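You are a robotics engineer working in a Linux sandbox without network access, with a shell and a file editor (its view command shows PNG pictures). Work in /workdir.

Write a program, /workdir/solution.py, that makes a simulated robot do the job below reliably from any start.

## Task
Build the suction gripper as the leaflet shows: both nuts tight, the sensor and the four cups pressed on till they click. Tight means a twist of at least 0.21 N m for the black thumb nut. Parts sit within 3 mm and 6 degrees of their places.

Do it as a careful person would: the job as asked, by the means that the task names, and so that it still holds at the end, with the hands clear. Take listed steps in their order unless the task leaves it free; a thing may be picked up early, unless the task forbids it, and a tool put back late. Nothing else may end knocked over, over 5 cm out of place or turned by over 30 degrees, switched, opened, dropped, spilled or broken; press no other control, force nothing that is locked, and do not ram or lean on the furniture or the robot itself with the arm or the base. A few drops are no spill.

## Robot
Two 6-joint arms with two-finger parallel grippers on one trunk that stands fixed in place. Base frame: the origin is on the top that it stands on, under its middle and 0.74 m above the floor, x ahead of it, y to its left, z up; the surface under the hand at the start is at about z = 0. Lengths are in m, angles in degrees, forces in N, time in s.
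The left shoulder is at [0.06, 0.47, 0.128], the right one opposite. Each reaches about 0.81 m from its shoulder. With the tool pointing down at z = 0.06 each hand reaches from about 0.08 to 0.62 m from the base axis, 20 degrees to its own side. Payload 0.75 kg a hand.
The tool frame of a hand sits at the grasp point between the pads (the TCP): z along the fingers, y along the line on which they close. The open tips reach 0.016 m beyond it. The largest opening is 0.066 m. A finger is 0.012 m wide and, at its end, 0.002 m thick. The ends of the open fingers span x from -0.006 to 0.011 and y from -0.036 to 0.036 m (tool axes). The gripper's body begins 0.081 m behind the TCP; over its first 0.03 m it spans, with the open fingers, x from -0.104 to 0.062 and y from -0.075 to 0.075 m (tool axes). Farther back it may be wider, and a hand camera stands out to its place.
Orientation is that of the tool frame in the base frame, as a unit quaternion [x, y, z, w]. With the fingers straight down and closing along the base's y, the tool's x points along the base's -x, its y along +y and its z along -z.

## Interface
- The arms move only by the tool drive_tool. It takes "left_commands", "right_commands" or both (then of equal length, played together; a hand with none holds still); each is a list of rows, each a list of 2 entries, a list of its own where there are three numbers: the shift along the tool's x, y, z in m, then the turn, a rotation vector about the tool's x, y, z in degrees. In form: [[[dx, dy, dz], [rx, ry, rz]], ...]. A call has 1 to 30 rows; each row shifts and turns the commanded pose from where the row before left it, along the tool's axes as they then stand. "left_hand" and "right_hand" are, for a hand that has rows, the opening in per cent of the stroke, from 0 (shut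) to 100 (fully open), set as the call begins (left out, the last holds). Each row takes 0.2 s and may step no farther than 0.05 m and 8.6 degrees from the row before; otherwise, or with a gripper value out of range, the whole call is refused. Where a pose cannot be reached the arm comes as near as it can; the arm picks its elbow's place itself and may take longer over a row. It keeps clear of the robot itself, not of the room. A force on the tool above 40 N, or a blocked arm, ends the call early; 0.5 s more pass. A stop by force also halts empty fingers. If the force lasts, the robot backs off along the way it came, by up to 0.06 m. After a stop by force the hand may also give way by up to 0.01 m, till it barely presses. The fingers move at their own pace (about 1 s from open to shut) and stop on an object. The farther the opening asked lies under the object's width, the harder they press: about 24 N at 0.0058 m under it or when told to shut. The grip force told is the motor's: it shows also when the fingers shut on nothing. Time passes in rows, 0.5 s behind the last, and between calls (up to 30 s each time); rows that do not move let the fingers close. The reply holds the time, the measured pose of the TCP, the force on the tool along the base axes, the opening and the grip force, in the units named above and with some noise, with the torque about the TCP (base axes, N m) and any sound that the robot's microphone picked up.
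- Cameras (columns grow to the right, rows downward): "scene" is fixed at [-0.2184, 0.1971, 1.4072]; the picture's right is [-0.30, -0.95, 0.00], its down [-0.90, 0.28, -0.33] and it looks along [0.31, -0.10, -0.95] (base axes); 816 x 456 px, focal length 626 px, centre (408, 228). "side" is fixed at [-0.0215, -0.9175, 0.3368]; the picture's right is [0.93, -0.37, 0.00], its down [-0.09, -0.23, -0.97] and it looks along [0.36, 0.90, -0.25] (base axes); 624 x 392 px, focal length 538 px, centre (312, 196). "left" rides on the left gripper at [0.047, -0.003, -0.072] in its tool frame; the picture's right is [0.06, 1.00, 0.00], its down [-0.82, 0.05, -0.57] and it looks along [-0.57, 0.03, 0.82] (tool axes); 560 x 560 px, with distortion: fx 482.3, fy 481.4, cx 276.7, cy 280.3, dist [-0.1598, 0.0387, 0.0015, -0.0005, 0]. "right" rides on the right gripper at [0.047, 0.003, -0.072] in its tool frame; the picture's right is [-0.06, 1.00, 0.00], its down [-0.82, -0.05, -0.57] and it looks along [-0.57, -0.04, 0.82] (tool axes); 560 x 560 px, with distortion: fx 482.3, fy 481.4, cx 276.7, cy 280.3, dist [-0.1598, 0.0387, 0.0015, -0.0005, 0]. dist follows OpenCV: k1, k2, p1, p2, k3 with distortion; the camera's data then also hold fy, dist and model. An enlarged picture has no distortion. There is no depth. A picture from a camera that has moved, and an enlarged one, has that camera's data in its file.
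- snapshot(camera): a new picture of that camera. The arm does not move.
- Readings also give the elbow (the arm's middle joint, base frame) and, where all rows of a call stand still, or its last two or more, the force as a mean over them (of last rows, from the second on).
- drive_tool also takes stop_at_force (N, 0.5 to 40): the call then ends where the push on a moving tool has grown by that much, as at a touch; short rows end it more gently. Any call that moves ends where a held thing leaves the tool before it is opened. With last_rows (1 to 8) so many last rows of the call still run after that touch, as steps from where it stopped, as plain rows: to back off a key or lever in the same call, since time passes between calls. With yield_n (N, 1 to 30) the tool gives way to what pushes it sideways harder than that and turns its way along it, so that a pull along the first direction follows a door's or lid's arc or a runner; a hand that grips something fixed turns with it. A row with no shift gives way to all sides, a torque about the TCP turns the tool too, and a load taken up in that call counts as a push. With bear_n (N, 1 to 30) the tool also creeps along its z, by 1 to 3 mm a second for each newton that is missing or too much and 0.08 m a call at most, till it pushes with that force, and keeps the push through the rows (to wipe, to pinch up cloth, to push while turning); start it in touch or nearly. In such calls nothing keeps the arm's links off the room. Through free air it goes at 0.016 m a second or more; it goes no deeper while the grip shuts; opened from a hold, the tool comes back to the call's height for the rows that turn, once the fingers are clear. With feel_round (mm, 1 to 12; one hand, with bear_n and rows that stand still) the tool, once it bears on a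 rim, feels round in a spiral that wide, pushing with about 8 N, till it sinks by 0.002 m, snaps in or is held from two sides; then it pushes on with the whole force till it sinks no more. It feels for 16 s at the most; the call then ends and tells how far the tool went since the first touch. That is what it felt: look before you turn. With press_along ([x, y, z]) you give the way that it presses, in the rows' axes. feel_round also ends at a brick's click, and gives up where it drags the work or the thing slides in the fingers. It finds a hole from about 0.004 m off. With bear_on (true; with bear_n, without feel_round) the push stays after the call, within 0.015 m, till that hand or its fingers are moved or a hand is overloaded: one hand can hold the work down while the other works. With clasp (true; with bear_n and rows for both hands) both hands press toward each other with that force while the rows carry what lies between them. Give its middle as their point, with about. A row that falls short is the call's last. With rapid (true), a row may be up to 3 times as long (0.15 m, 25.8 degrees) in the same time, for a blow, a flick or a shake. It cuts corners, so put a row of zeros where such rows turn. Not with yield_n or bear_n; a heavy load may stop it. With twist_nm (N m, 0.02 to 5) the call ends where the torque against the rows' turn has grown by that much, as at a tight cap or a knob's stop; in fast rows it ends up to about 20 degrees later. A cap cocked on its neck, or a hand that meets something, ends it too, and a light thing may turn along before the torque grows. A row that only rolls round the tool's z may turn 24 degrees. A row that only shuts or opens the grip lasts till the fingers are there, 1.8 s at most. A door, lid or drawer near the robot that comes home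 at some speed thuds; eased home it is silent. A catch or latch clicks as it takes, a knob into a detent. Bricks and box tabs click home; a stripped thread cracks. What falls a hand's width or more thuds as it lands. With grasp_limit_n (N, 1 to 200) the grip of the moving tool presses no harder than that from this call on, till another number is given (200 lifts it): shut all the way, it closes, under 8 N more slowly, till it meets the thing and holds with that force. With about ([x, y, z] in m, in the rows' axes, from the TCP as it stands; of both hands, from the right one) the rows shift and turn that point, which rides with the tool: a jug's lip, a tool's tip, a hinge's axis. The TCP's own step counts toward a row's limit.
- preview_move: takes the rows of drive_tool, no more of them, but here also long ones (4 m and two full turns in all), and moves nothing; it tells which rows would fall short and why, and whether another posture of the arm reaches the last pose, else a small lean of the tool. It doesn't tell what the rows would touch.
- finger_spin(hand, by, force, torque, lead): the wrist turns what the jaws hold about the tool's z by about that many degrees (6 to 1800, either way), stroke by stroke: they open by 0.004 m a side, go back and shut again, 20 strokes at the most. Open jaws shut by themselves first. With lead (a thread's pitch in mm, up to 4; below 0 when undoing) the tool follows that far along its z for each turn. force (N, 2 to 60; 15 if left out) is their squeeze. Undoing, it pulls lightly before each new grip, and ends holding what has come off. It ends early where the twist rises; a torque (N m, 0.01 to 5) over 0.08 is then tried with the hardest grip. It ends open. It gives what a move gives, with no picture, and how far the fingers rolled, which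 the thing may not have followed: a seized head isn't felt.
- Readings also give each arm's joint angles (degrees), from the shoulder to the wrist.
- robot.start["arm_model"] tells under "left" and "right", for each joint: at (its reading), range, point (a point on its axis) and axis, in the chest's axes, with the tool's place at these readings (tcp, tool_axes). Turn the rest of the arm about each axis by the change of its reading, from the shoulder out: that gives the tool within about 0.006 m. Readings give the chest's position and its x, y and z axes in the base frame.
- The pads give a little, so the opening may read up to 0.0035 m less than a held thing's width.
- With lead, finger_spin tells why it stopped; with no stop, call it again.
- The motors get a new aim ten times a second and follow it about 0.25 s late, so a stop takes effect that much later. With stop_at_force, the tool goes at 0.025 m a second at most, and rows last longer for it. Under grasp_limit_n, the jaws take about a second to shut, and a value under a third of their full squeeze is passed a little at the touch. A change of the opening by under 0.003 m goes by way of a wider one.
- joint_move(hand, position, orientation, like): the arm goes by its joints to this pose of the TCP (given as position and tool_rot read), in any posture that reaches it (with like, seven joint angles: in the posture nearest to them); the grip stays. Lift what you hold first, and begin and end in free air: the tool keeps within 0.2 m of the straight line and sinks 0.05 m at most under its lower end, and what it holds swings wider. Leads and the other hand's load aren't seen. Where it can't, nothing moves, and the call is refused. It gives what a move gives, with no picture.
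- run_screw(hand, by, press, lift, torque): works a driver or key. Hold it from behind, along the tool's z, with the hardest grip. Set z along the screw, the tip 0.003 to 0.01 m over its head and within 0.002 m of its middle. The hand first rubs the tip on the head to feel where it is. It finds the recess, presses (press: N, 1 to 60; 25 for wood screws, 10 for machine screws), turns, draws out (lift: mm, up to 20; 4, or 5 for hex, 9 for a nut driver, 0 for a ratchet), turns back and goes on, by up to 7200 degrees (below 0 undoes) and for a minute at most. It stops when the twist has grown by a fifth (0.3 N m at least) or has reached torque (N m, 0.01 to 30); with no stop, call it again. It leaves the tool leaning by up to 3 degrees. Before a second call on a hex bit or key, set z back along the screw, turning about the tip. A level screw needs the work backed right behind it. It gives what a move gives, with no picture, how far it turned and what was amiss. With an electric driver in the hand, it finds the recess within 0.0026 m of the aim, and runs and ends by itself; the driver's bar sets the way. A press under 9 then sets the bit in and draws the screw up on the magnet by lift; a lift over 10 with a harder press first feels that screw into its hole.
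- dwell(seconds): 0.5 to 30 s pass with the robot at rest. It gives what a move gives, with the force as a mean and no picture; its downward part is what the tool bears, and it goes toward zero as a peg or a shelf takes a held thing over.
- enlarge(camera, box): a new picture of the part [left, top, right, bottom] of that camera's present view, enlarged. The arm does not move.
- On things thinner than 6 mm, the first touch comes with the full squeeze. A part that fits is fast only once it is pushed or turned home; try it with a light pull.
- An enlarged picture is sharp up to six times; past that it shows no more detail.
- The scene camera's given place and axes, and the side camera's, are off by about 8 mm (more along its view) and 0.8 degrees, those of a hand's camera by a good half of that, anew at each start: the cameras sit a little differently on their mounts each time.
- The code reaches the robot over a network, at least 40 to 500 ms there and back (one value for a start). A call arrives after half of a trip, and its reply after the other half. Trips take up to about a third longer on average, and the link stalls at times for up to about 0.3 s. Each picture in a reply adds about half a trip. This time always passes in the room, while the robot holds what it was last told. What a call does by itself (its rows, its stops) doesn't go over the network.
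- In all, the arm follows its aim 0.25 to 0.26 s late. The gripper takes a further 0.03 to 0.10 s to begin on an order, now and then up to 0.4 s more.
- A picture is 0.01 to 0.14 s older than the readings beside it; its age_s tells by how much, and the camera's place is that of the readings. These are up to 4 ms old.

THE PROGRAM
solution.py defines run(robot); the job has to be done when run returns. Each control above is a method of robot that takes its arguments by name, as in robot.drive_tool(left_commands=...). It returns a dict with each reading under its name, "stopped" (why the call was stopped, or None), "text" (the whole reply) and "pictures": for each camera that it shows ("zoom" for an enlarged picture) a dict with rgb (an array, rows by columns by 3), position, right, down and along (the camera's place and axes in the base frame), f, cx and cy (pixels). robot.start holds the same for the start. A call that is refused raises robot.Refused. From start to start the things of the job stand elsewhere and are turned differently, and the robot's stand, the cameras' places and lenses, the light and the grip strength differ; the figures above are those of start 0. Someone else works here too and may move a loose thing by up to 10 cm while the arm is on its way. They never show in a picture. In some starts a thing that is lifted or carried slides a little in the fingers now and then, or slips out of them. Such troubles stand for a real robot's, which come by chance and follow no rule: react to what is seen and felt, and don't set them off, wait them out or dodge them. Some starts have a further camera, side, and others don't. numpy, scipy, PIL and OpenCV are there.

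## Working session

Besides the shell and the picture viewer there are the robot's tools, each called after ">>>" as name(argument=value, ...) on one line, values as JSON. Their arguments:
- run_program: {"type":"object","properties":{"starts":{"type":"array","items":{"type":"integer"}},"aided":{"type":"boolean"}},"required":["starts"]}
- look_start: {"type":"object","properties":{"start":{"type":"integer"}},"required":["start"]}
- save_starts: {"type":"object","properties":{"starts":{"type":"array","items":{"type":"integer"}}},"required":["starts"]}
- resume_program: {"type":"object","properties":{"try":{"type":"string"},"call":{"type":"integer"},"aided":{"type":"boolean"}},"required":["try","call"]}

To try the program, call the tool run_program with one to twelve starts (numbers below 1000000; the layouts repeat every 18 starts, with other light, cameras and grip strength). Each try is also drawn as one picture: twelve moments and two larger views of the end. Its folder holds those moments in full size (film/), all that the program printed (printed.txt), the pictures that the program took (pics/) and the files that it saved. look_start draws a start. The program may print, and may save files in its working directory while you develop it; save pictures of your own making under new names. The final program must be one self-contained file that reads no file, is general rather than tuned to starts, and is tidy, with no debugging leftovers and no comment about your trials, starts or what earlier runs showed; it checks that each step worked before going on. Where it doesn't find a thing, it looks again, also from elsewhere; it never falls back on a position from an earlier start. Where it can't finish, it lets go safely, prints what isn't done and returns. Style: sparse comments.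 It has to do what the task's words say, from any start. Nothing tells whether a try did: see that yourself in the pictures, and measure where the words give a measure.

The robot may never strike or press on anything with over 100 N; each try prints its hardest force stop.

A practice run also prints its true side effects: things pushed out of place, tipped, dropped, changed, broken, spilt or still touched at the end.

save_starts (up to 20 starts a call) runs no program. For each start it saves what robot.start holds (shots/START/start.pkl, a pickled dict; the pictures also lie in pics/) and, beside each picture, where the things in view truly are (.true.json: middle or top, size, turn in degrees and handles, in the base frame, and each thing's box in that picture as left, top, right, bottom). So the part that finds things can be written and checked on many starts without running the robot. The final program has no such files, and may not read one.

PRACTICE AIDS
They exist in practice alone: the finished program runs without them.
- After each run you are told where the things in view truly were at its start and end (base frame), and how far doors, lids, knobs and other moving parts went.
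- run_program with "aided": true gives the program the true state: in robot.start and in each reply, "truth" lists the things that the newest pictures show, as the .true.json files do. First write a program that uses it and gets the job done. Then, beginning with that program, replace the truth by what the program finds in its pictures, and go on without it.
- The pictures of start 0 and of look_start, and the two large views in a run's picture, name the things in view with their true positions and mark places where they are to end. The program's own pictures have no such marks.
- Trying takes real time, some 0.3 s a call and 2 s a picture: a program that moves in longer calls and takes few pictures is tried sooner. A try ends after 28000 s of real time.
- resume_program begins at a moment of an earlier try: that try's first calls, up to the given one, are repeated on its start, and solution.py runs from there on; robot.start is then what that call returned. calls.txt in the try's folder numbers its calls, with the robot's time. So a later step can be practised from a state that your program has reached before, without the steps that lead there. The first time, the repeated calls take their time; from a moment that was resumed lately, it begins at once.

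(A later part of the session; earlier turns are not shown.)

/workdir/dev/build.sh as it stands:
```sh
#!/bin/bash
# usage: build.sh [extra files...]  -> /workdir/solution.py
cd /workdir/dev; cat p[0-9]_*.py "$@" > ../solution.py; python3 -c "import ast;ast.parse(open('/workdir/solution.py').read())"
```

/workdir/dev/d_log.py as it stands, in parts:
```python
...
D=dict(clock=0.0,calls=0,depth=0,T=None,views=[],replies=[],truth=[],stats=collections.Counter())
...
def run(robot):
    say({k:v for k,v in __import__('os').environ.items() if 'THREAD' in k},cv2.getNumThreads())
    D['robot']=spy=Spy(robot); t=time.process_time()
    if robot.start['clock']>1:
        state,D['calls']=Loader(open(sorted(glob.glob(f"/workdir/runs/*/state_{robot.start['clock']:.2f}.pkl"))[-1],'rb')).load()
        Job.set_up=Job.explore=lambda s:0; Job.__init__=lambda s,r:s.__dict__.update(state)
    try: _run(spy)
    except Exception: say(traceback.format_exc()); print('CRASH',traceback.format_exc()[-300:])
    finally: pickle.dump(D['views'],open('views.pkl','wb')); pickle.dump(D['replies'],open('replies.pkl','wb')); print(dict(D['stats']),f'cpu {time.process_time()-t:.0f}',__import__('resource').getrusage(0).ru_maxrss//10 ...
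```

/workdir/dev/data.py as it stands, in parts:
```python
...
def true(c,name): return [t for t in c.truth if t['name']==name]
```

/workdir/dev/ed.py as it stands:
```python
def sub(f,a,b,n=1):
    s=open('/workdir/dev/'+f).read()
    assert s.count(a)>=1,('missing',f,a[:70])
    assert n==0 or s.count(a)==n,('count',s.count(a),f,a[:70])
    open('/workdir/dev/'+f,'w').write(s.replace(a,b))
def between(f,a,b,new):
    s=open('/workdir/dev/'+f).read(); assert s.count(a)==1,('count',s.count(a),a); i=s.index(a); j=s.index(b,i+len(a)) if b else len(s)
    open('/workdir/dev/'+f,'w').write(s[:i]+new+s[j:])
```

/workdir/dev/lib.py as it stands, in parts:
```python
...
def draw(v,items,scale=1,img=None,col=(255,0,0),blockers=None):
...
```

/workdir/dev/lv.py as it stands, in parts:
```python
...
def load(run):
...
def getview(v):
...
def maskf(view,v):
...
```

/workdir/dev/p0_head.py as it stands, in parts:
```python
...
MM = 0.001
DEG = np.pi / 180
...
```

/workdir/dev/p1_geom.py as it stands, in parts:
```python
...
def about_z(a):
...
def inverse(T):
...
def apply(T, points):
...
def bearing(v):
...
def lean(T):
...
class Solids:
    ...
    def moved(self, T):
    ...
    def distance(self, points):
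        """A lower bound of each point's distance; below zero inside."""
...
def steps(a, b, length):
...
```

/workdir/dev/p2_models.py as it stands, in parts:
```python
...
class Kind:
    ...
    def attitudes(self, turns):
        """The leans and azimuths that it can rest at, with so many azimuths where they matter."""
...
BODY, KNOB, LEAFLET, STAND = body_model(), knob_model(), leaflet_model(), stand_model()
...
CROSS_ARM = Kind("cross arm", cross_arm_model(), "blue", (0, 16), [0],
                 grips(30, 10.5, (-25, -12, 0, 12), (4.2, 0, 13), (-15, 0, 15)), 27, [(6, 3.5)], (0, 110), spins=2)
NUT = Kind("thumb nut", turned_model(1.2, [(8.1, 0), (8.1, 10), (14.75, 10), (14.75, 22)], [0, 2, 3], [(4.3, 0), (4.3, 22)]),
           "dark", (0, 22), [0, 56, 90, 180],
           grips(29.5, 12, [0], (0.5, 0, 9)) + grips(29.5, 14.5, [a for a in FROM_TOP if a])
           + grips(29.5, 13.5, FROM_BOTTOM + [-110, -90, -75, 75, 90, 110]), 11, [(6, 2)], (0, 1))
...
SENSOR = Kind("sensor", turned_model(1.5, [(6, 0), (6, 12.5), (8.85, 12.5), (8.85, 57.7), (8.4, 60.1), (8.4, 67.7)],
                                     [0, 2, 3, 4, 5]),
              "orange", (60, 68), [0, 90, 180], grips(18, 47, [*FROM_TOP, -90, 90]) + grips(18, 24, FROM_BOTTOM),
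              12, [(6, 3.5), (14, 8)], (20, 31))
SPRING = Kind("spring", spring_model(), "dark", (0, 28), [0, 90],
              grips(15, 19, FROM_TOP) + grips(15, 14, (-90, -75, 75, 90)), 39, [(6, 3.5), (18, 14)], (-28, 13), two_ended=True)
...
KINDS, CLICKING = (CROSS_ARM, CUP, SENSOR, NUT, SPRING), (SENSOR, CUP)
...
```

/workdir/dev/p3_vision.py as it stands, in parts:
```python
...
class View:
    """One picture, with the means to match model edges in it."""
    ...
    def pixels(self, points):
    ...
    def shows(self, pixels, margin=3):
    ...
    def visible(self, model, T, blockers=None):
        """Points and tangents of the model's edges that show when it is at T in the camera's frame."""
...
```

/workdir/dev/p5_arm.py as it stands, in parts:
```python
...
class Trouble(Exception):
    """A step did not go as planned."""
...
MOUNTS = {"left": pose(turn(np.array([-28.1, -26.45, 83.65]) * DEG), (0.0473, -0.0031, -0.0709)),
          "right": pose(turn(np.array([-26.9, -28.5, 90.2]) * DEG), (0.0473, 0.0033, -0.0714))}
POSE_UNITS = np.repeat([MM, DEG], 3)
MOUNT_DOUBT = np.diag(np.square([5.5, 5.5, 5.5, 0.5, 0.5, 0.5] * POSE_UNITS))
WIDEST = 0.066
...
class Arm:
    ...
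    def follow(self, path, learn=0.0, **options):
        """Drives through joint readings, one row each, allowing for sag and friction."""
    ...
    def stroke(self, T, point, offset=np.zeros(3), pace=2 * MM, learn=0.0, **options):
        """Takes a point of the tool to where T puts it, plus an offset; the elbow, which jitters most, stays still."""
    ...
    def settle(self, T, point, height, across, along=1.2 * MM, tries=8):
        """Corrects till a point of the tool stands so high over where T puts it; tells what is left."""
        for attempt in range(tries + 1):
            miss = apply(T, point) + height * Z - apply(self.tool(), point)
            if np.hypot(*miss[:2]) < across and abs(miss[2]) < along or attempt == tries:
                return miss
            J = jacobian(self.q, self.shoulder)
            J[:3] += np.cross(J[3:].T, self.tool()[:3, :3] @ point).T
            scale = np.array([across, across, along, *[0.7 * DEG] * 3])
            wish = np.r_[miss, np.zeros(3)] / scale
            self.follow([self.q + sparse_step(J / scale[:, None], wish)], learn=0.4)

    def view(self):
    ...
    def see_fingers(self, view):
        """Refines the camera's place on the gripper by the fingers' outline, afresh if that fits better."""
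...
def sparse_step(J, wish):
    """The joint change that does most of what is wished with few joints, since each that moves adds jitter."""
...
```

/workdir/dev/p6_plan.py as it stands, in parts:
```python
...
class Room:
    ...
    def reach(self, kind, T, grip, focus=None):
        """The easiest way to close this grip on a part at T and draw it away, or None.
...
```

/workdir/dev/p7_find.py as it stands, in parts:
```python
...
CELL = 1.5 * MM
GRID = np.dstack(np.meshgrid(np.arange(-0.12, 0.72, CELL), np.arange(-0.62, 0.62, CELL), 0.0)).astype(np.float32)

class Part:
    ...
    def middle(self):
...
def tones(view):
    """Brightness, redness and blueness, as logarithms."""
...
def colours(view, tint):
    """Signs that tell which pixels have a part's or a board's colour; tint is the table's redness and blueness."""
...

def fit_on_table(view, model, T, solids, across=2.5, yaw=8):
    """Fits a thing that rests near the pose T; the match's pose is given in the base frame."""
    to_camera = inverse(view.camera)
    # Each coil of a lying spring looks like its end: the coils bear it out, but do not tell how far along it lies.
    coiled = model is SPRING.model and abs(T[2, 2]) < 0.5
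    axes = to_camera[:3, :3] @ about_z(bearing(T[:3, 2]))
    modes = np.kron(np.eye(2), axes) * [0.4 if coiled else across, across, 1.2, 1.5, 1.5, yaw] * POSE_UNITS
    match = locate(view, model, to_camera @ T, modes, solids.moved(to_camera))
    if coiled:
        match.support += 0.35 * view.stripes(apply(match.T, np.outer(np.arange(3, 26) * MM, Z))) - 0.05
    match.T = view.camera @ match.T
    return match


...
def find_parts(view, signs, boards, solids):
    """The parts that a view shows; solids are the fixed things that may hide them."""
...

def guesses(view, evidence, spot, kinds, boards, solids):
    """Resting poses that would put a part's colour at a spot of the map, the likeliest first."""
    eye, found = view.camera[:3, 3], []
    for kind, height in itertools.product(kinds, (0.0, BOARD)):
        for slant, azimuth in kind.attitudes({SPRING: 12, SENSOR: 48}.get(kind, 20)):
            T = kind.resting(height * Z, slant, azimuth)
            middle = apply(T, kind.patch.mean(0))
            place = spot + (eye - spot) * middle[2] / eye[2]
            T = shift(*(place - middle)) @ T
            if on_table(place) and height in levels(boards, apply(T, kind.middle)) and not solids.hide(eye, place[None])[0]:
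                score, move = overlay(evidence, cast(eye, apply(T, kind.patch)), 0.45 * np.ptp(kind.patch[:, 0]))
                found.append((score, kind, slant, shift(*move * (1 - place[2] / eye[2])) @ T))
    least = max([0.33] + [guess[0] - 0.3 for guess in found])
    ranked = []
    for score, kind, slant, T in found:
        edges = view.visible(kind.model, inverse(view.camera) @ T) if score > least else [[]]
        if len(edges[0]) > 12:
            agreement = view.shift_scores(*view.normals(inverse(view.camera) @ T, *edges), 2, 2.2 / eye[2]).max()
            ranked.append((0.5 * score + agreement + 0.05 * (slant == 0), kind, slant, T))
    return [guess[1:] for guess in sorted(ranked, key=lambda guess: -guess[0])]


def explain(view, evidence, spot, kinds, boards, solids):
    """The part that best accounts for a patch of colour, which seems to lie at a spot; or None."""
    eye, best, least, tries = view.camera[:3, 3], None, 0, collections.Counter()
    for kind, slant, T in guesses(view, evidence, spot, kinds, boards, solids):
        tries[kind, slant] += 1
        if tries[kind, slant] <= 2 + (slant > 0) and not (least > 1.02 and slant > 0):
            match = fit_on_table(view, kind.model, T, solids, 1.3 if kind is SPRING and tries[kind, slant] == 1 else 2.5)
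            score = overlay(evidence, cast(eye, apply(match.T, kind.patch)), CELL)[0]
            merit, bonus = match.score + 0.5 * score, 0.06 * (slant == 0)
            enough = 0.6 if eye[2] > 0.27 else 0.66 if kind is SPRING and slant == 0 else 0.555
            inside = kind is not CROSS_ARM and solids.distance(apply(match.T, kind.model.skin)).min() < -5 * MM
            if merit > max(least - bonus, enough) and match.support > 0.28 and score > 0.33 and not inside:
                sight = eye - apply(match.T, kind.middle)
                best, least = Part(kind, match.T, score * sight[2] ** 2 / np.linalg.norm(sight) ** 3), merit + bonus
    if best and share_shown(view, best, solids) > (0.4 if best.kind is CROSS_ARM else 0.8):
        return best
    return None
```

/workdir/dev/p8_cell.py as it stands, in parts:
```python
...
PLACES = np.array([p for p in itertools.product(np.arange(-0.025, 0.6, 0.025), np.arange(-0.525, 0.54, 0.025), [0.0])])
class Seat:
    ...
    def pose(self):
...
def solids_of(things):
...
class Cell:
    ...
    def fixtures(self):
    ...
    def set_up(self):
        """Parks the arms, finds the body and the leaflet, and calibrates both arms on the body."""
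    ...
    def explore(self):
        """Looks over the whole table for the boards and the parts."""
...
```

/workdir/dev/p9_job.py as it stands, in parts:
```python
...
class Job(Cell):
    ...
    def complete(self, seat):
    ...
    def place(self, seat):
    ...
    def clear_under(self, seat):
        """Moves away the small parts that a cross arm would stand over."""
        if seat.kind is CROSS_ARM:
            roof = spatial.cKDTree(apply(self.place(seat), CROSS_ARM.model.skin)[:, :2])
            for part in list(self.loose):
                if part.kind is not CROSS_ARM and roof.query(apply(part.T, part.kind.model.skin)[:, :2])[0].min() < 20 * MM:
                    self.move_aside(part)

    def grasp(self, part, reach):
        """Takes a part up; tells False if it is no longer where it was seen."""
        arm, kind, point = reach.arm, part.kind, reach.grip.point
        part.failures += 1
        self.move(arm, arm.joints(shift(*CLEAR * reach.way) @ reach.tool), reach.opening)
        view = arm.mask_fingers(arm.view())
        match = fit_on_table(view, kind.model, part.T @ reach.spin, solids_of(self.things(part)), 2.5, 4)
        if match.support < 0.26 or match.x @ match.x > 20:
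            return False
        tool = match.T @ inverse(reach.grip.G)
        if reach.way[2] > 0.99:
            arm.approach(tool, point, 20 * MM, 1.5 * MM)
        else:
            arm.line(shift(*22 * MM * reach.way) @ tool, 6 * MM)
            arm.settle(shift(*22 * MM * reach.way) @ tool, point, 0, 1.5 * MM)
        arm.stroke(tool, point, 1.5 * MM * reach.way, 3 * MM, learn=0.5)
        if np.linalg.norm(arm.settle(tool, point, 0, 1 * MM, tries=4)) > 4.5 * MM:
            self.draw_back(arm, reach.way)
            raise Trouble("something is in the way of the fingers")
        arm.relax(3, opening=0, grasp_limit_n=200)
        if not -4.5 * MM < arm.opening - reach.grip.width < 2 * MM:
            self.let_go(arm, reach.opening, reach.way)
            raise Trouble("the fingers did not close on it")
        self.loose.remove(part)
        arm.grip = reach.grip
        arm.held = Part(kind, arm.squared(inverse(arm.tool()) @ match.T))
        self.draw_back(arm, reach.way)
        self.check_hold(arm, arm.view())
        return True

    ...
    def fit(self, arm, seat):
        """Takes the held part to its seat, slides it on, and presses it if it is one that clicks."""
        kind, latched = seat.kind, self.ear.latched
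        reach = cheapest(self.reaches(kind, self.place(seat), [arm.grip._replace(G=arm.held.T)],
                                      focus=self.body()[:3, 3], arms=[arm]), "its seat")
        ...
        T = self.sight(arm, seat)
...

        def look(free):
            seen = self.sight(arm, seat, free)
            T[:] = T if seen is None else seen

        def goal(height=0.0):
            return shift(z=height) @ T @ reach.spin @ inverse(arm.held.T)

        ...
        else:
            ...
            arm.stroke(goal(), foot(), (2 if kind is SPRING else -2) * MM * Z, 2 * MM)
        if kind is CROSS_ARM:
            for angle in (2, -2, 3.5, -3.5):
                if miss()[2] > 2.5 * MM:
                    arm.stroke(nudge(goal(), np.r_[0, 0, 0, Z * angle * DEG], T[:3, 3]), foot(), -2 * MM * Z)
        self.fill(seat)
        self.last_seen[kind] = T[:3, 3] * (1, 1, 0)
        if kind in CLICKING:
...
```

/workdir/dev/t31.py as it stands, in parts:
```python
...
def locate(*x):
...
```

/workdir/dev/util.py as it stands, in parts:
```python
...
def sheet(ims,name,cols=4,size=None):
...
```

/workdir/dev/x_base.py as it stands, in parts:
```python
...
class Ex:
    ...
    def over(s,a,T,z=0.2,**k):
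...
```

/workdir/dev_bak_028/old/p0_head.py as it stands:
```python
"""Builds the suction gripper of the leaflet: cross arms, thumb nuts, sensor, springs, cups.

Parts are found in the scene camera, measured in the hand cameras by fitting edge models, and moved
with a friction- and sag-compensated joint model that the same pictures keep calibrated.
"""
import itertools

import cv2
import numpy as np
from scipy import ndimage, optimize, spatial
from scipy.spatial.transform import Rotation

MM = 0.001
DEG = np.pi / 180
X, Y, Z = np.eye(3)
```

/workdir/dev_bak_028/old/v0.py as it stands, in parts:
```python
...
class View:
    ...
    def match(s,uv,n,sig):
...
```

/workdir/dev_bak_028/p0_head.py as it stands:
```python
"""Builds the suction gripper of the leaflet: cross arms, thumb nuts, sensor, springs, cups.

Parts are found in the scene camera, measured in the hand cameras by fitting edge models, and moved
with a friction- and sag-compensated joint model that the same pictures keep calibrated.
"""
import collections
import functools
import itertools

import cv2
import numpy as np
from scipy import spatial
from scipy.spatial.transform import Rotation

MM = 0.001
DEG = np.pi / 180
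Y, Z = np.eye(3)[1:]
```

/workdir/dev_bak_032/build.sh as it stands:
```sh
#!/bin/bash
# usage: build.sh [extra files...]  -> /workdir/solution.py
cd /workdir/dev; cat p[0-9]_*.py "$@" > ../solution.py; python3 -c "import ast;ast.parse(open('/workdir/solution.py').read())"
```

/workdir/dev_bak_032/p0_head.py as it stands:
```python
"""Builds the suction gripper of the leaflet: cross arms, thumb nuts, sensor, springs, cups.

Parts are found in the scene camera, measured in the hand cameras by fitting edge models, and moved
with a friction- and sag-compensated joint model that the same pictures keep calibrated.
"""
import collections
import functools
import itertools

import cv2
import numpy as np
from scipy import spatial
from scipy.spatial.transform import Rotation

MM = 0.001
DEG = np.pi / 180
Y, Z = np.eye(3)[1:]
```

View /workdir/pics/a.png

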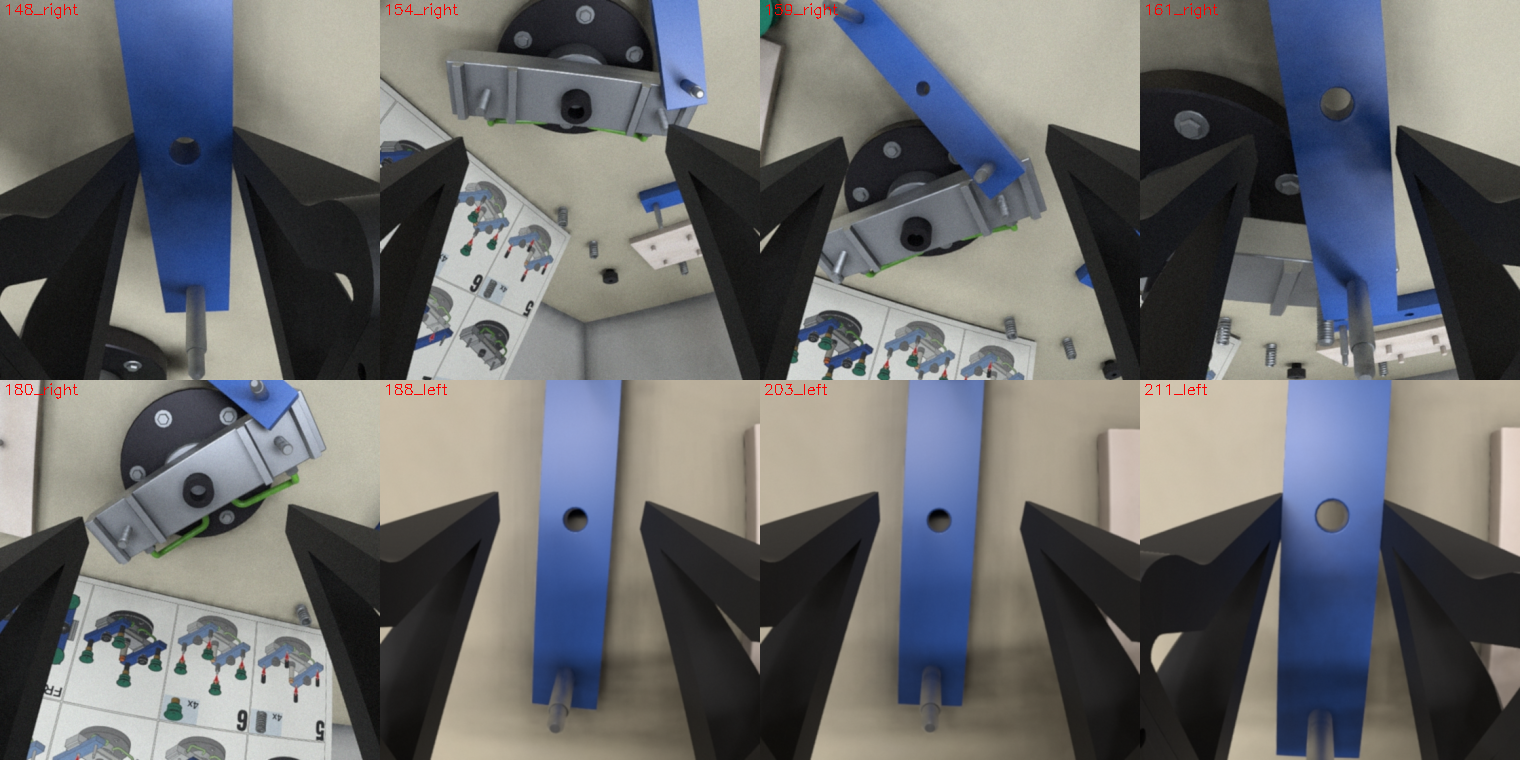

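```bash
cd /workdir; cp -r dev dev_bak_033 2>/dev/null; cd dev; python3 - <<'E'
from ed import *
sub('p9_job.py','''        kind, latched = seat.kind, self.ear.latched
''','''        kind, latched, axis = seat.kind, self.ear.latched, arm.held.T[:3, 2]
''')
sub('p9_job.py','''            T[:] = T if seen is None else seen
''','''            T[:] = T if seen is None else seen
            if kind is NUT and arm.held.T[:3, 2] @ axis < np.cos(9 * DEG):
                raise Trouble("it has tipped in the fingers")
''')
sub('p9_job.py','''        arm.stroke(tool, point, 1.5 * MM * reach.way, 3 * MM, learn=0.5)
        if np.linalg.norm(arm.settle(tool, point, 0, 1 * MM, tries=4)) > 4.5 * MM:
''','''        stopped = arm.stroke(tool, point, 1.5 * MM * reach.way, 3 * MM, learn=0.5)["stopped"]
        if stopped or np.linalg.norm(arm.settle(tool, point, 0, 1 * MM, tries=4)) > 4.5 * MM:
''')
sub('p5_arm.py','''            self.follow([self.q + sparse_step(J / scale[:, None], wish)], learn=0.4)
''','''            if self.follow([self.q + sparse_step(J / scale[:, None], wish)], learn=0.4)["stopped"]:
                return miss
''')
sub('p7_find.py','''def fit_on_table(view, model, T, solids, across=2.5, yaw=8):''','''def fit_on_table(view, model, T, solids, across=2.5, yaw=8):''')
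sub('p7_find.py','''    modes = np.kron(np.eye(2), axes) * [0.4 if coiled else across, across, 1.2, 1.5, 1.5, yaw] * POSE_UNITS
''','''    play = (5, 4, 4) if model is CROSS_ARM.model and T[2, 2] < np.cos(4 * DEG) else (1.2, 1.5, 1.5)
    modes = np.kron(np.eye(2), axes) * [0.4 if coiled else across, across, *play, yaw] * POSE_UNITS
''')
sub('p7_find.py','''        for slant, azimuth in kind.attitudes({SPRING: 12, SENSOR: 48}.get(kind, 20)):
''','''        propped = PROPPED * (kind is CROSS_ARM and height == 0)
        for slant, azimuth in kind.attitudes({SPRING: 12, SENSOR: 48}.get(kind, 20)) + propped:
''')
sub('p7_find.py','''    for score, kind, slant, T in found:
        edges = view.visible(kind.model, inverse(view.camera) @ T) if score > least else [[]]
        if len(edges[0]) > 12:
''','''    for score, kind, slant, T in found:
        if score < least or kind is CROSS_ARM and slant > 0 and not has_prop(T, solids, 12 * MM):
            continue
        edges = view.visible(kind.model, inverse(view.camera) @ T)
        if len(edges[0]) > 12:
''')
sub('p7_find.py','''def guesses(''','''def has_prop(T, solids, gap):
    """Whether something lies close under the raised half of a slanting cross arm."""
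    under = apply(T, np.outer(np.arange(-85, 1, 5) * MM, X))
    return abs(solids.distance(under).min()) < gap


def guesses(''')
sub('p7_find.py','''GRID = np.dstack(''','''PROPPED = list(itertools.product(np.array([8, 16, 24]) * DEG, np.arange(0, 360, 9) * DEG))
GRID = np.dstack(''')
E
cat p0_head.py; cat p1_geom.py | sed -n 1,219p; cat lib.py; ls ../shots | tr '\n' ' '
```

```text
"""Builds the suction gripper of the leaflet: cross arms, thumb nuts, sensor, springs, cups.

The body is found in the scene camera and the parts in the hand cameras, by fitting edge models. The arms
move by a joint model that allows for friction and sag, and that pictures of the body keep calibrated.
"""
import collections
import functools
import itertools

import cv2
import numpy as np
from scipy import spatial
from scipy.spatial.transform import Rotation

MM = 0.001
DEG = np.pi / 180
Y, Z = np.eye(3)[1:]


# ---------------------------------------------------------------- geometry

def unit(v):
    return v / np.maximum(np.linalg.norm(v, axis=-1, keepdims=True), 1e-12)


def turn(vector):
    return cv2.Rodrigues(np.asarray(vector, float))[0]


def turn_vector(R):
    return Rotation.from_matrix(R).as_rotvec()


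def about_y(a):
    c, s = np.cos(a), np.sin(a)
    return np.array([[c, 0, s], [0, 1, 0], [-s, 0, c]])


def about_z(a):
    c, s = np.cos(a), np.sin(a)
    return np.array([[c, -s, 0], [s, c, 0], [0, 0, 1]])


def tool_frame(azimuth, tilt=0.0):
    """Fingers down, the camera's side away from the azimuth; a tilt swings the fingers toward it."""
    return about_z(azimuth) @ about_y(np.pi - tilt)


def pose(R=None, p=(0, 0, 0)):
    T = np.eye(4)
    if R is not None:
        T[:3, :3] = R
    T[:3, 3] = p
    return T


def shift(x=0.0, y=0.0, z=0.0):
    return pose(p=(x, y, z))


def inverse(T):
    return pose(T[:3, :3].T, -T[:3, :3].T @ T[:3, 3])


def apply(T, points):
    return np.asarray(points) @ T[:3, :3].T + T[:3, 3]


def nudge(T, x, about=None):
    """T shifted by x[:3] and turned by x[3:] about a point, all in the outer frame."""
    about = T[:3, 3] if about is None else about
    R = turn(x[3:6])
    return pose(R, about - R @ about + x[:3]) @ T


def difference(A, B):
    """The nudge that takes B to A."""
    return np.r_[A[:3, 3] - B[:3, 3], turn_vector(A[:3, :3] @ B[:3, :3].T)]


def heading(angle):
    return np.array([np.cos(angle), np.sin(angle), 0.0])


def bearing(v):
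    return np.arctan2(v[1], v[0])


def lean(T):
    return np.arccos(np.clip(T[2, 2], -1, 1))


class Solids:
    """Convex solids, each the intersection of half-spaces n.p <= d."""

    def __init__(self, planes=()):
        self.planes = list(planes)

    def moved(self, T):
        return Solids(plane @ inverse(T) for plane in self.planes)

    def __add__(self, other):
        return Solids(self.planes + other.planes)

    def table(self):
        sizes = [len(p) for p in self.planes]
        return np.vstack(self.planes), np.cumsum([0] + sizes[:-1])

    def distance(self, points):
        """A lower bound of each point's distance; below zero inside."""
        if not self.planes:
            return np.full(len(points), np.inf)
        planes, starts = self.table()
        return np.maximum.reduceat(planes[:, :3] @ points.T + planes[:, 3:], starts).min(0)

    def hide(self, eye, points, slack=0.25 * MM):
        if not self.planes or not len(points):
            return np.zeros(len(points), bool)
        planes, starts = self.table()
        height = (planes[:, :3] @ eye + planes[:, 3] + slack)[:, None].astype(np.float32)
        rate = planes[:, :3].astype(np.float32) @ (points - eye).T.astype(np.float32)
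        rate[rate == 0] = 1e-12
        t = -height / rate
        enter = np.maximum.reduceat(np.where(rate < 0, t, 0), starts)
        leave = np.minimum.reduceat(np.where(rate > 0, t, 1), starts)
        return (np.maximum(enter, 0) < np.minimum(leave, 1)).any(0)


def circle(count):
    return np.array([heading(a) for a in np.arange(count) * 2 * np.pi / count])


def steps(a, b, length):
    return np.linspace(a, b, int(np.ceil(np.linalg.norm(b - a) / length)) + 1)


def box_skin(lo, hi, grain):
    grid = np.array(list(itertools.product(*(steps(a, b, grain) for a, b in zip(lo, hi)))))
    return grid[(grid[:, :2] == lo[:2]).any(1) | (grid == hi).any(1)]


def box_planes(lo, hi):
    return np.vstack([np.c_[np.eye(3), -np.array(hi)], np.c_[-np.eye(3), np.array(lo)]])


def hull_planes(points):
    """The faces of the points' hull, and planes that touch its edges and corners."""
    normals = unit(np.array([n for n in itertools.product((-1, 0, 1), repeat=3) if any(n)]))
    normals = np.unique(np.vstack([normals, spatial.ConvexHull(points).equations[:, :3]]).round(7), axis=0)
    return np.c_[normals, -(normals @ points.T).max(1)]


def corners(lo, hi):
    return np.array(list(itertools.product(*zip(lo, hi))), float)


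def cone_planes(x, y, r0, z0, r1, z1, sides=16):
    a = np.arange(sides) * 2 * np.pi / sides
    slope = (r1 - r0) / (z1 - z0)
    n = np.c_[np.cos(a), np.sin(a), np.full(sides, -slope)]
    d = (r0 - slope * z0) - max(r0, r1) * (1 - np.cos(np.pi / sides)) + n[:, 0] * x + n[:, 1] * y
    walls = np.c_[n, -d] / np.hypot(1, slope)
    return np.vstack([walls, [0, 0, 1, -z1], [0, 0, -1, z0]])


class Model:
    """The edges, solids and skin points of a rigid thing; its measures are given in mm."""

    def __init__(self, spacing=2.0, grain=4.0):
        self.spacing, self.grain = spacing, grain
        self.points = self.tangents = self.skin = np.zeros((0, 3))
        self.flanks = []
        self.solids = Solids()

    def add(self, points, tangents):
        self.points = np.vstack([self.points, points * MM])
        self.tangents = np.vstack([self.tangents, np.broadcast_to(tangents, points.shape)])

    def cover(self, points):
        self.skin = np.vstack([self.skin, points * MM])

    def line(self, a, b):
        a, b = np.array(a, float), np.array(b, float)
        n = max(1, round(np.linalg.norm(b - a) / self.spacing))
        self.add(a + np.outer((np.arange(n) + 0.5) / n, b - a), unit(b - a))

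    def ring(self, r, z, x=0, y=0):
        out = circle(max(10, round(2 * np.pi * r / self.spacing)))
        self.add(r * out + (x, y, z), np.cross(Z, out))

    def box(self, lo, hi, edges=True):
        self.solids.planes.append(box_planes(np.array(lo) * MM, np.array(hi) * MM))
        self.cover(box_skin(lo, hi, self.grain))
        for a, b in itertools.combinations(corners(lo, hi), 2):
            if edges and np.sum(a != b) == 1:
                self.line(a, b)

    def lathe(self, profile, x=0, y=0, rings=None, sides=16):
        """A turned solid through the (radius, height) points of the profile."""
        for (r0, z0), (r1, z1) in zip(profile, profile[1:]):
            if z1 > z0:
                flank = np.array([x, y, r0, z0, r1, z1]) * MM
                self.flanks.append(flank)
                self.solids.planes.append(cone_planes(*flank, sides))
        for a, b in zip(profile, profile[1:] + [(0, profile[-1][1])]):
            for r, z in steps(np.array(a), np.array(b), self.grain)[:-1]:
                self.cover(r * circle(4 * int(np.pi * r / self.grain / 2 + 1)) + (x, y, z))
        for i in range(len(profile)) if rings is None else rings:
            self.ring(*profile[i], x, y)

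    def join(self, other, T, edges=True):
        """Takes in another model that stands upright at T."""
        self.solids += other.solids.moved(T)
        self.skin = np.vstack([self.skin, apply(T, other.skin)])
        if edges:
            self.points = np.vstack([self.points, apply(T, other.points)])
            self.tangents = np.vstack([self.tangents, other.tangents @ T[:3, :3].T])
            for flank in other.flanks:
                x, y, z = apply(T, (*flank[:2], 0))
                self.flanks.append(np.r_[x, y, flank[2:] + (0, z, 0, z)])
        return self

    def outline(self, eye):
        """Edge points and their tangents as seen from eye, hidden ones included."""
        points, tangents = [self.points], [self.tangents]
        for x, y, r0, z0, r1, z1 in self.flanks:
            away = eye[:2] - (x, y)
            cosine = (r0 + (r1 - r0) * (eye[2] - z0) / (z1 - z0)) / max(np.hypot(*away), 1e-9)
            if abs(cosine) < 1:
                n = max(1, round((z1 - z0) / MM / self.spacing))
                for side in (-1, 1):
                    out = heading(bearing(away) + side * np.arccos(cosine))
                    a, b = r0 * out + (x, y, z0), r1 * out + (x, y, z1)
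                    points.append(a + np.outer((np.arange(n) + 0.5) / n, b - a))
                    tangents.append(np.tile(unit(b - a), (n, 1)))
        return np.vstack(points), np.vstack(tangents)
import os
os.environ['OMP_NUM_THREADS']='1'; os.environ['OPENBLAS_NUM_THREADS']='1'
import glob,pickle,time,sys,json
for _f in sorted(glob.glob('/workdir/dev/p[0-9]_*.py')): exec(compile(open(_f).read(),_f,'exec'))
cv2.setNumThreads(1)
from util import sheet,crop,plot
np.set_printoptions(suppress=True,linewidth=200,precision=2)
def draw(v,items,scale=1,img=None,col=(255,0,0),blockers=None):
    img=cv2.resize(v.rgb,None,fx=scale,fy=scale,interpolation=cv2.INTER_CUBIC) if img is None else img
    for model,T in items:
        P,t=v.visible(model,T,blockers)
        if len(P):
            for u in (v.project(apply(T,P))+0.5)*scale-0.5: cv2.circle(img,tuple(int(a) for a in (u*16).round()),12 if scale<2 else 16,col,-1,cv2.LINE_AA,4)
    return img
U6=np.repeat([MM,DEG],3)
X=np.eye(3)[0]
def wrap(angle, period=2 * np.pi): return (angle + period / 2) % period - period / 2
0 1 10 11 12 13 14 15 16 17 2 3 4 5 6 7 8 9 
```

>>> save_starts(starts=[217,221])

```text
shots/217: start.pkl, pics/000_scene.true.json, pics/000_right.true.json, pics/000_left.true.json, pics/000_side.true.json
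shots/221: start.pkl, pics/000_scene.true.json, pics/000_right.true.json, pics/000_left.true.json, pics/000_side.true.json
```

```bash
cd /workdir/dev; sed -i 's/^Y, Z = np.eye(3)\[1:\]/X, Y, Z = np.eye(3)/' p0_head.py; cat > t32.py <<'E'
from lv import *
np.set_printoptions(suppress=True,linewidth=200,precision=1)
def body_of(start):
    t=json.load(open(f'/workdir/shots/{start}/pics/000_scene.true.json')); t=t if isinstance(t,list) else t.get('things',t)
    b=[x for x in t if 'body' in x['name']][0]; return b
def V(run,n):
    f=f'/workdir/runs/{run}/pics/{n}.png'; j=json.load(open(f[:-4]+'.json')); j=j.get('camera',j) if isinstance(j.get('camera'),dict) else j
    j['rgb']=np.array(Image.open(f).convert('RGB')); return View(j)
def arm_for(name):
    a=Arm.__new__(Arm); a.name=name; a.mount,a.mount_doubt=MOUNTS[name],MOUNT_DOUBT; a.opening=WIDEST; return a
def fix(v,B,model=BODY):
    best=None
    for k in (1,2):
        T=inverse(v.camera)@B; lever=np.eye(6); lever[:3,3:]=np.cross(np.eye(3),T[:3,3]).T
        m=locate(v,model,T,lever@np.diag(k*np.array([5,5,5,1.6,1.6,1.6])*POSE_UNITS))
        if best is None or m.support>best.support: best=m
    v.camera=B@inverse(best.T); return best
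if __name__=='__main__':
    b=body_of(217); print(b); B=pose(about_z(b['yaw']*DEG),(*b['centre'][:2],0))
    a=arm_for('right'); ims=[]
    for n in ('154_right','156_right','159_right','180_right'):
        v=V('033_start217',n); a.see_fingers(v); m=fix(v,B); print(n,'body',round(m.support,2))
        px=v.pixels(PLACES); s=v.shows(px); c,r=px[s].astype(int).T; tint=np.median(tones(v)[1:,r,c],1)
        t=time.time(); found=find_parts(v,colours(v,tint),[],BODY.solids.moved(B))
        for p in found: print('   ',p.kind.name,p.middle()/MM,round(lean(p.T)/DEG,1),round(bearing(p.T[:3,0])/DEG),round(p.quality,2))
        print('   %.1f s'%(time.time()-t))
        ims.append(draw(v,[(BODY,inverse(v.camera)@B)]+[(p.kind.model,inverse(v.camera)@p.T) for p in found]))
    sheet(ims,'a',4)
E
python3 t32.py
```

```text
{'name': 'gripper body', 'centre': [0.309, -0.051, 0.044], 'size': [0.2, 0.14, 0.087], 'yaw': 139.0, 'tilt': 0, 'foot_top_z': [0.0, 0.087], 'box': [358, 162, 417, 245]}
154_right body 0.48
    thumb nut [496.6  49.5  12.8] 56.0 -134 0.55
    spring [441.  126.   13.2] 0.6 0 0.58
   10.8 s
156_right body 0.38
    cross arm [206.5 -94.9  61.9] 22.6 -110 2.5
   4.4 s
159_right body 0.45
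    cross arm [207.5 -94.3  59.3] 23.2 -109 3.46
    spring [441.8 127.4  12.3] 0.3 0 0.37
   11.1 s
180_right body 0.56
    thumb nut [496.   15.8  12.5] 55.3 56 0.66
   25.5 s
```

View /workdir/pics/a.png

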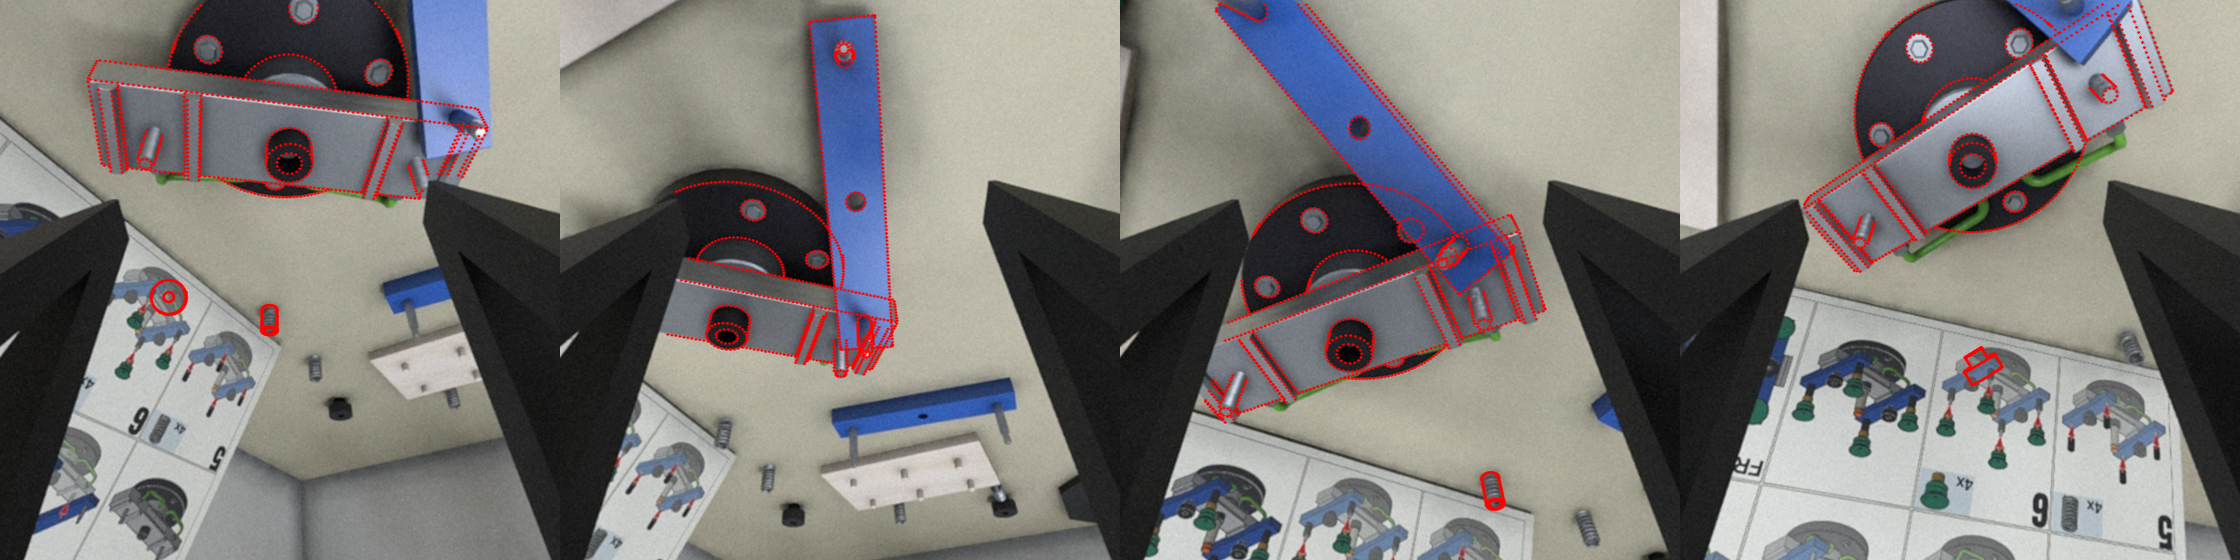

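```bash
cd /workdir/dev; python3 - <<'E'
from ed import *
sub('p9_job.py','''        """Moves away the small parts that a cross arm would stand over."""''','''        """Moves away the parts that a cross arm would stand over, but for its twin lying flat."""''')
sub('p9_job.py','''                if part.kind is not CROSS_ARM and roof.query(apply(part.T, part.kind.model.skin)[:, :2])[0].min() < 20 * MM:
''','''                under = roof.query(apply(part.T, part.kind.model.skin)[:, :2])[0].min() < 20 * MM
                if under and (part.kind is not CROSS_ARM or lean(part.T) > 10 * DEG):
''')
sub('d_log.py',"if robot.start['clock']>1:","if robot.start['clock']>1 and not D.get('fresh'):")
E
cat > d_t217.py <<'E'

D['fresh']=1
_steps=leaflet_steps
def leaflet_steps(): return _steps()
def _build(s):
    s.set_up(); s.explore()
    step=s.steps[0]
    while not all(seat.done for seat in step):
        stock = [part.middle() for part in s.loose if part.kind is step[0].kind] or [np.zeros(3)]
        s.complete(max((seat for seat in step if not seat.done), key=lambda seat: np.linalg.norm(s.place(seat)[:3, 3] - np.mean(stock, 0))))
Job.build=_build
E
./build.sh d_log.py d_t217.py
```

```text
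(no output)
```

>>> resume_program(try="033_start217", call=125)

```text
start 217: the program ran to its end; ended at 725 s after 145 calls; force stops 0; side effects: none; picture: runs/035_start217/film.png
truly, at the start (base frame, m): gripper body middle [0.309, -0.051, 0.044], turned 139.0 degrees; blue cross arm middle [0.117, 0.187, 0.028], turned 180.0 degrees; blue cross arm middle [0.255, 0.178, 0.028], turned 82.0 degrees; stem spring middle [0.443, 0.126, 0.014], turned -177.0 degrees; stem spring middle [0.351, 0.379, 0.014], turned 103.0 degrees; stem spring middle [0.229, 0.393, 0.007], turned 179.0 degrees; stem spring middle [0.453, 0.229, 0.014], turned 94.0 degrees; black thumb nut middle [0.479, 0.336, 0.011], turned 53.0 degrees; black thumb nut middle [0.23, 0.423, 0.011], turned -64.0 degrees; green suction cup middle [0.237, -0.38, 0.019], turned 159.0 degrees; green suction cup middle [0.385, -0.408, 0.019], turned -100.0 degrees; green suction cup middle [0.166, -0.29, 0.019], turned -102.0 degrees; green suction cup middle [0.208, -0.22, 0.019], turned 84.0 degrees; sheet sensor middle [0.216, -0.325, 0.034], turned -144.0 degrees; cup board middle [0.33, -0.27, 0.013], turned -90.0 degrees; leaflet middle [0.564, -0.025, 0.133], turned -90.0 degrees
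truly, at the end (base frame, m): gripper body middle [0.309, -0.051, 0.044], turned 139.0 degrees; blue cross arm middle [0.361, -0.097, 0.088], turned -41.0 degrees; blue cross arm middle [0.256, -0.005, 0.088], turned 138.0 degrees; stem spring middle [0.443, 0.126, 0.014], turned -177.0 degrees; stem spring middle [0.351, 0.379, 0.014], turned 103.0 degrees; stem spring middle [0.229, 0.393, 0.007], turned 179.0 degrees; stem spring middle [0.453, 0.229, 0.014], turned 94.0 degrees; black thumb nut middle [0.479, 0.336, 0.011], turned 53.0 degrees; black thumb nut middle [0.23, 0.423, 0.011], turned -64.0 degrees; green suction cup middle [0.237, -0.38, 0.019], turned 159.0 degrees; green suction cup middle [0.385, -0.408, 0.019], turned -100.0 degrees; green suction cup middle [0.166, -0.29, 0.019], turned -102.0 degrees; green suction cup middle [0.208, -0.22, 0.019], turned 84.0 degrees; sheet sensor middle [0.216, -0.325, 0.034], turned -144.0 degrees; spring board middle [0.31, 0.308, 0.012], turned -91.0 degrees; cup board middle [0.33, -0.27, 0.013], turned -90.0 degrees
Not done: 2 x thumb nut, 1 x sensor, 4 x spring, 4 x cup
{'found13': 1} cpu 132 190
```

```bash
cd /workdir; md5sum solution.py; cut -c1-190 runs/035_start217/log.txt | head -120
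```

```text
56417c6dc69db274733bbbdd9c95da79  solution.py
   0.0  {'OPENBLAS_NUM_THREADS': '1', 'OMP_NUM_THREADS': '1'} 2
   0.0  set_up
 384.4   observe M(0.50,539,7,True)
 389.9   observe M(0.54,513,1,True)
 394.8   observe M(0.51,703,1,True)
 407.6   observe M(0.55,909,7,True)
 415.1   observe M(0.54,527,2,True)
 421.4   observe M(0.61,821,1,True)
 425.9  explore
 541.3  loose cross arm@[208. -91.  61.] lean 24 cross arm@[259. 179.  26.] lean 1 cup@[ 237. -379.   18.] lean 1 cup@[ 386. -408.   18.] lean 180 cup@[ 166. -288.   18.] lean 1 cup@[ 209. -
 541.3  boards [(array([ 330.7, -270. ]), 0), (array([314.8, 305.9]), 179)]
 573.0  ===== seat:cross arm[-70.   0.] call 73
 573.0  fetch seat:cross arm[-70.   0.]
 573.0   plan seat:cross arm[-70.   0.] (cross arm@[208. -91.  61.] lean 24, cross arm@[259. 179.  26.] lean 1)
 573.0   = plan (cross arm@[208. -91.  61.] lean 24, <right grip -12 cost 0.2 tilt 13 at [211. -83.  59.] lean 24 way 1.0>, None) 1s
 573.0   inspect cross arm@[208. -91.  61.] lean 24 right
 588.2   = inspect True 9s
 588.2   plan seat:cross arm[-70.   0.] (cross arm@[210. -90.  59.] lean 23)
 588.2   = plan (cross arm@[210. -90.  59.] lean 23, <right grip -12 cost 0.1 tilt 11 at [213. -83.  57.] lean 23 way 1.0>, None) 0s
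 588.2    grasp cross arm@[210. -90.  59.] lean 23 <right grip -12 cost 0.1 tilt 11 at [213. -83.  57.] lean 23 way 1.0>
 609.7     in hand True M(0.72,181,0,) [ 0.4 -0.1  0.8 -0.1 -0.4 -0.1]
 609.7    = grasp True 2s
 609.7   held 29.7 [-0.9 -0.1  0.5 -0.1 -0.6 -0.1]
 609.7  = fetch right 12s
 609.7  fit right seat:cross arm[-70.   0.]
 614.5    in hand True M(0.73,181,0,) [-0.1 -0.   0.2  0.2  0.   0.1]
 614.5    observe M(0.59,212,3,True)
 619.4   stroke [-0.7  0.1 11.3] lean 3.2 
 621.6   settle [-0.7 -0.4 13.6] lean 3.0 
 621.6    in hand True M(0.73,181,0,) [ 0.   0.  -0.1 -0.1  0.1 -0. ]
 621.6    observe M(0.53,178,2,True)
 625.0   stroke [-0.1  0.5  5.2] lean 2.7 
 626.1   settle [-0.1  0.3  3.2] lean 2.5 
 628.4   stroke [ 0.2 -1.  -8. ] lean 1.2 
 631.5   stroke [ -0.2  -0.5 -25.8] lean 0.4 
 635.8  review seat:cross arm[-70.   0.]
 638.5   observe M(0.59,587,0,True)
 638.5   measure M(0.64,210,1,) [ 0.2  0.7  1.2  0.8  0.1 -0. ]
 640.7  ===== seat:cross arm[70.  0.] call 103
 640.7  fetch seat:cross arm[70.  0.]
 640.7   plan seat:cross arm[70.  0.] (cross arm@[259. 179.  26.] lean 1)
 640.7   = plan (cross arm@[259. 179.  26.] lean 1, <left grip 0 cost 0.1 tilt 1 at [263. 179.  22.] lean 1 way 1.0>, None) 1s
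 640.7   inspect cross arm@[259. 179.  26.] lean 1 left
 648.2   = inspect True 5s
 648.2   plan seat:cross arm[70.  0.] (cross arm@[260. 181.  26.] lean 8)
 648.2   = plan (cross arm@[260. 181.  26.] lean 8, <left grip 0 cost 0.5 tilt 8 at [265. 179.  22.] lean 8 way 1.0>, None) 1s
 648.2    grasp cross arm@[260. 181.  26.] lean 8 <left grip 0 cost 0.5 tilt 8 at [265. 179.  22.] lean 8 way 1.0>
 671.0     in hand True M(0.67,198,0,) [-0.6  0.1  0.6  0.1 -0.4 -0.1]
 671.0    = grasp True 2s
 671.0   held 29.7 [-1.5  0.1  0.3  0.1 -0.7 -0.1]
 671.0  = fetch left 8s
 671.0  fit left seat:cross arm[70.  0.]
 676.0    in hand True M(0.68,198,0,) [-0.2 -0.   0.1 -0.   0.  -0. ]
 676.0    observe M(0.65,137,2,True)
 680.6   stroke [-0.4  0.3 12.5] lean 3.4 
 681.7   settle [-0.3  0.3 13. ] lean 3.5 
 681.7    in hand True M(0.68,198,0,) [ 0.   0.  -0.  -0.1  0.  -0. ]
 681.7    observe M(0.55,155,2,True)
 685.2   stroke [-0.1 -0.6  1.5] lean 2.4 
 693.8   settle [0.1 0.2 3.9] lean 2.4 
 696.0   stroke [ 0.1 -0.9 -8.5] lean 1.6 
 699.1   stroke [  0.1  -1.6 -27.3] lean 0.2 
 703.4  review seat:cross arm[70.  0.]
 713.6   observe M(0.47,593,1,True)
 713.6   measure M(0.55,244,1,) [ 0.1  0.5 -0.3  0.4 -1.   0.2]
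 713.6  finish
```

```bash
cd /workdir/dev; python3 - <<'E'
from ed import *
sub('p7_find.py','np.array([8, 16, 24]) * DEG','np.array([16, 23]) * DEG')
sub('p7_find.py','''    play = (5, 4, 4) if model is CROSS_ARM.model and T[2, 2] < np.cos(4 * DEG) else (1.2, 1.5, 1.5)
''','''    play = (5, 4, 4) if model is CROSS_ARM.model and lean(T) > SLANTING else (1.2, 1.5, 1.5)
''')
sub('p7_find.py','PROPPED = list(','SLANTING = 11 * DEG\nPROPPED = list(')
sub('p7_find.py','''not has_prop(T, solids, 12 * MM)''','''not is_propped(T, solids)''')
between('p7_find.py','def has_prop(','def guesses(','''def is_propped(T, solids):
    """Whether a cross arm at T slants, with something close under its raised half."""
    under = apply(T, np.outer(np.arange(-85, 1, 5) * MM, X))
    return lean(T) > SLANTING and abs(solids.distance(under).min()) < 12 * MM


''')
sub('p7_find.py','''            inside = kind is not CROSS_ARM and solids.distance(apply(match.T, kind.model.skin)).min() < -5 * MM
            if merit > max(least - bonus, enough) and match.support > 0.28 and score > 0.33 and not inside:
''','''            if kind is CROSS_ARM:
                possible = slant == 0 or is_propped(match.T, solids)
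            else:
                possible = solids.distance(apply(match.T, kind.model.skin)).min() >= -5 * MM
            if merit > max(least - bonus, enough) and match.support > 0.28 and score > 0.33 and possible:
''')
sub('p9_job.py','lean(part.T) > 10 * DEG','lean(part.T) > SLANTING')
E
cat > t33.py <<'E'
from lv import *
import multiprocessing as mp
np.set_printoptions(suppress=True,linewidth=200,precision=0)
class Loader(pickle.Unpickler):
    def persistent_load(s,k): return None if k=='robot' else globals()[k]
    def find_class(s,m,n): return globals()[n] if n in globals() and isinstance(globals()[n],type) and not m.startswith(('numpy','collections')) else super().find_class(m,n)
def one(run):
    global PROPPED, KINDS
    fs=sorted(glob.glob(f'/workdir/runs/{run}/state_*.pkl'),key=lambda f:float(f.split('_')[-1][:-4]))
    st,calls=Loader(open(fs[0],'rb')).load(); j=Job.__new__(Job); j.__dict__.update(st)
    end=float(fs[min(2,len(fs)-1)].split('_')[-1][:-4]); t0=float(fs[0].split('_')[-1][:-4])
    keep=PROPPED; KINDS=(CROSS_ARM,); out=[]; n=0; ta=tb=0
    for v in [v for v in load(run) if v['clock']<end and not v['held']][8:]:
        view=getview(v); maskf(view,v); arm=j.arms[v['arm']=='right']
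        signs=j.signs(arm,view); solids=solids_of(j.fixtures()+j.boards)
        t=time.process_time(); PROPPED=keep; a=find_parts(view,signs,j.boards,solids); ta+=time.process_time()-t
        t=time.process_time(); PROPPED=[]; b=find_parts(view,signs,j.boards,solids); tb+=time.process_time()-t
        n+=len(b)
        if len(a)!=len(b) or any(np.abs(p.T-q.T).max()>2e-3 for p,q in zip(a,b)):
            out.append((v['file'].split('/')[-1],v['clock']>t0,[(p.middle()/MM,round(lean(p.T)/DEG)) for p in a],[(p.middle()/MM,round(lean(p.T)/DEG)) for p in b]))
    PROPPED=keep
    return run,n,round(ta),round(tb),out
if __name__=='__main__':
    runs=['035_start217']+[r.split('/')[-1] for r in sorted(glob.glob('/workdir/runs/032_*'))]
    with mp.Pool(os.cpu_count()) as P:
        for r in P.imap_unordered(one,runs):
            print(r[:4],flush=True)
            for o in r[4]: print('    ',o,flush=True)
E
nproc; timeout 200 python3 t33.py
```

```text
2
```

```bash
cd /workdir/dev; pkill -f t33.py; sed -i 's/^    with mp.Pool.*/    if 1:/; s/P.imap_unordered(one,runs)/map(one,runs[int(sys.argv[1])::2])/' t33.py; (timeout 100 python3 t33.py 0 > /tmp/a0 2>&1 &) ; timeout 100 python3 t33.py 1 > /tmp/a1 2>&1; sleep 1; cat /tmp/a0 /tmp/a1 | cut -c1-260
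```

```text
(no output)
```

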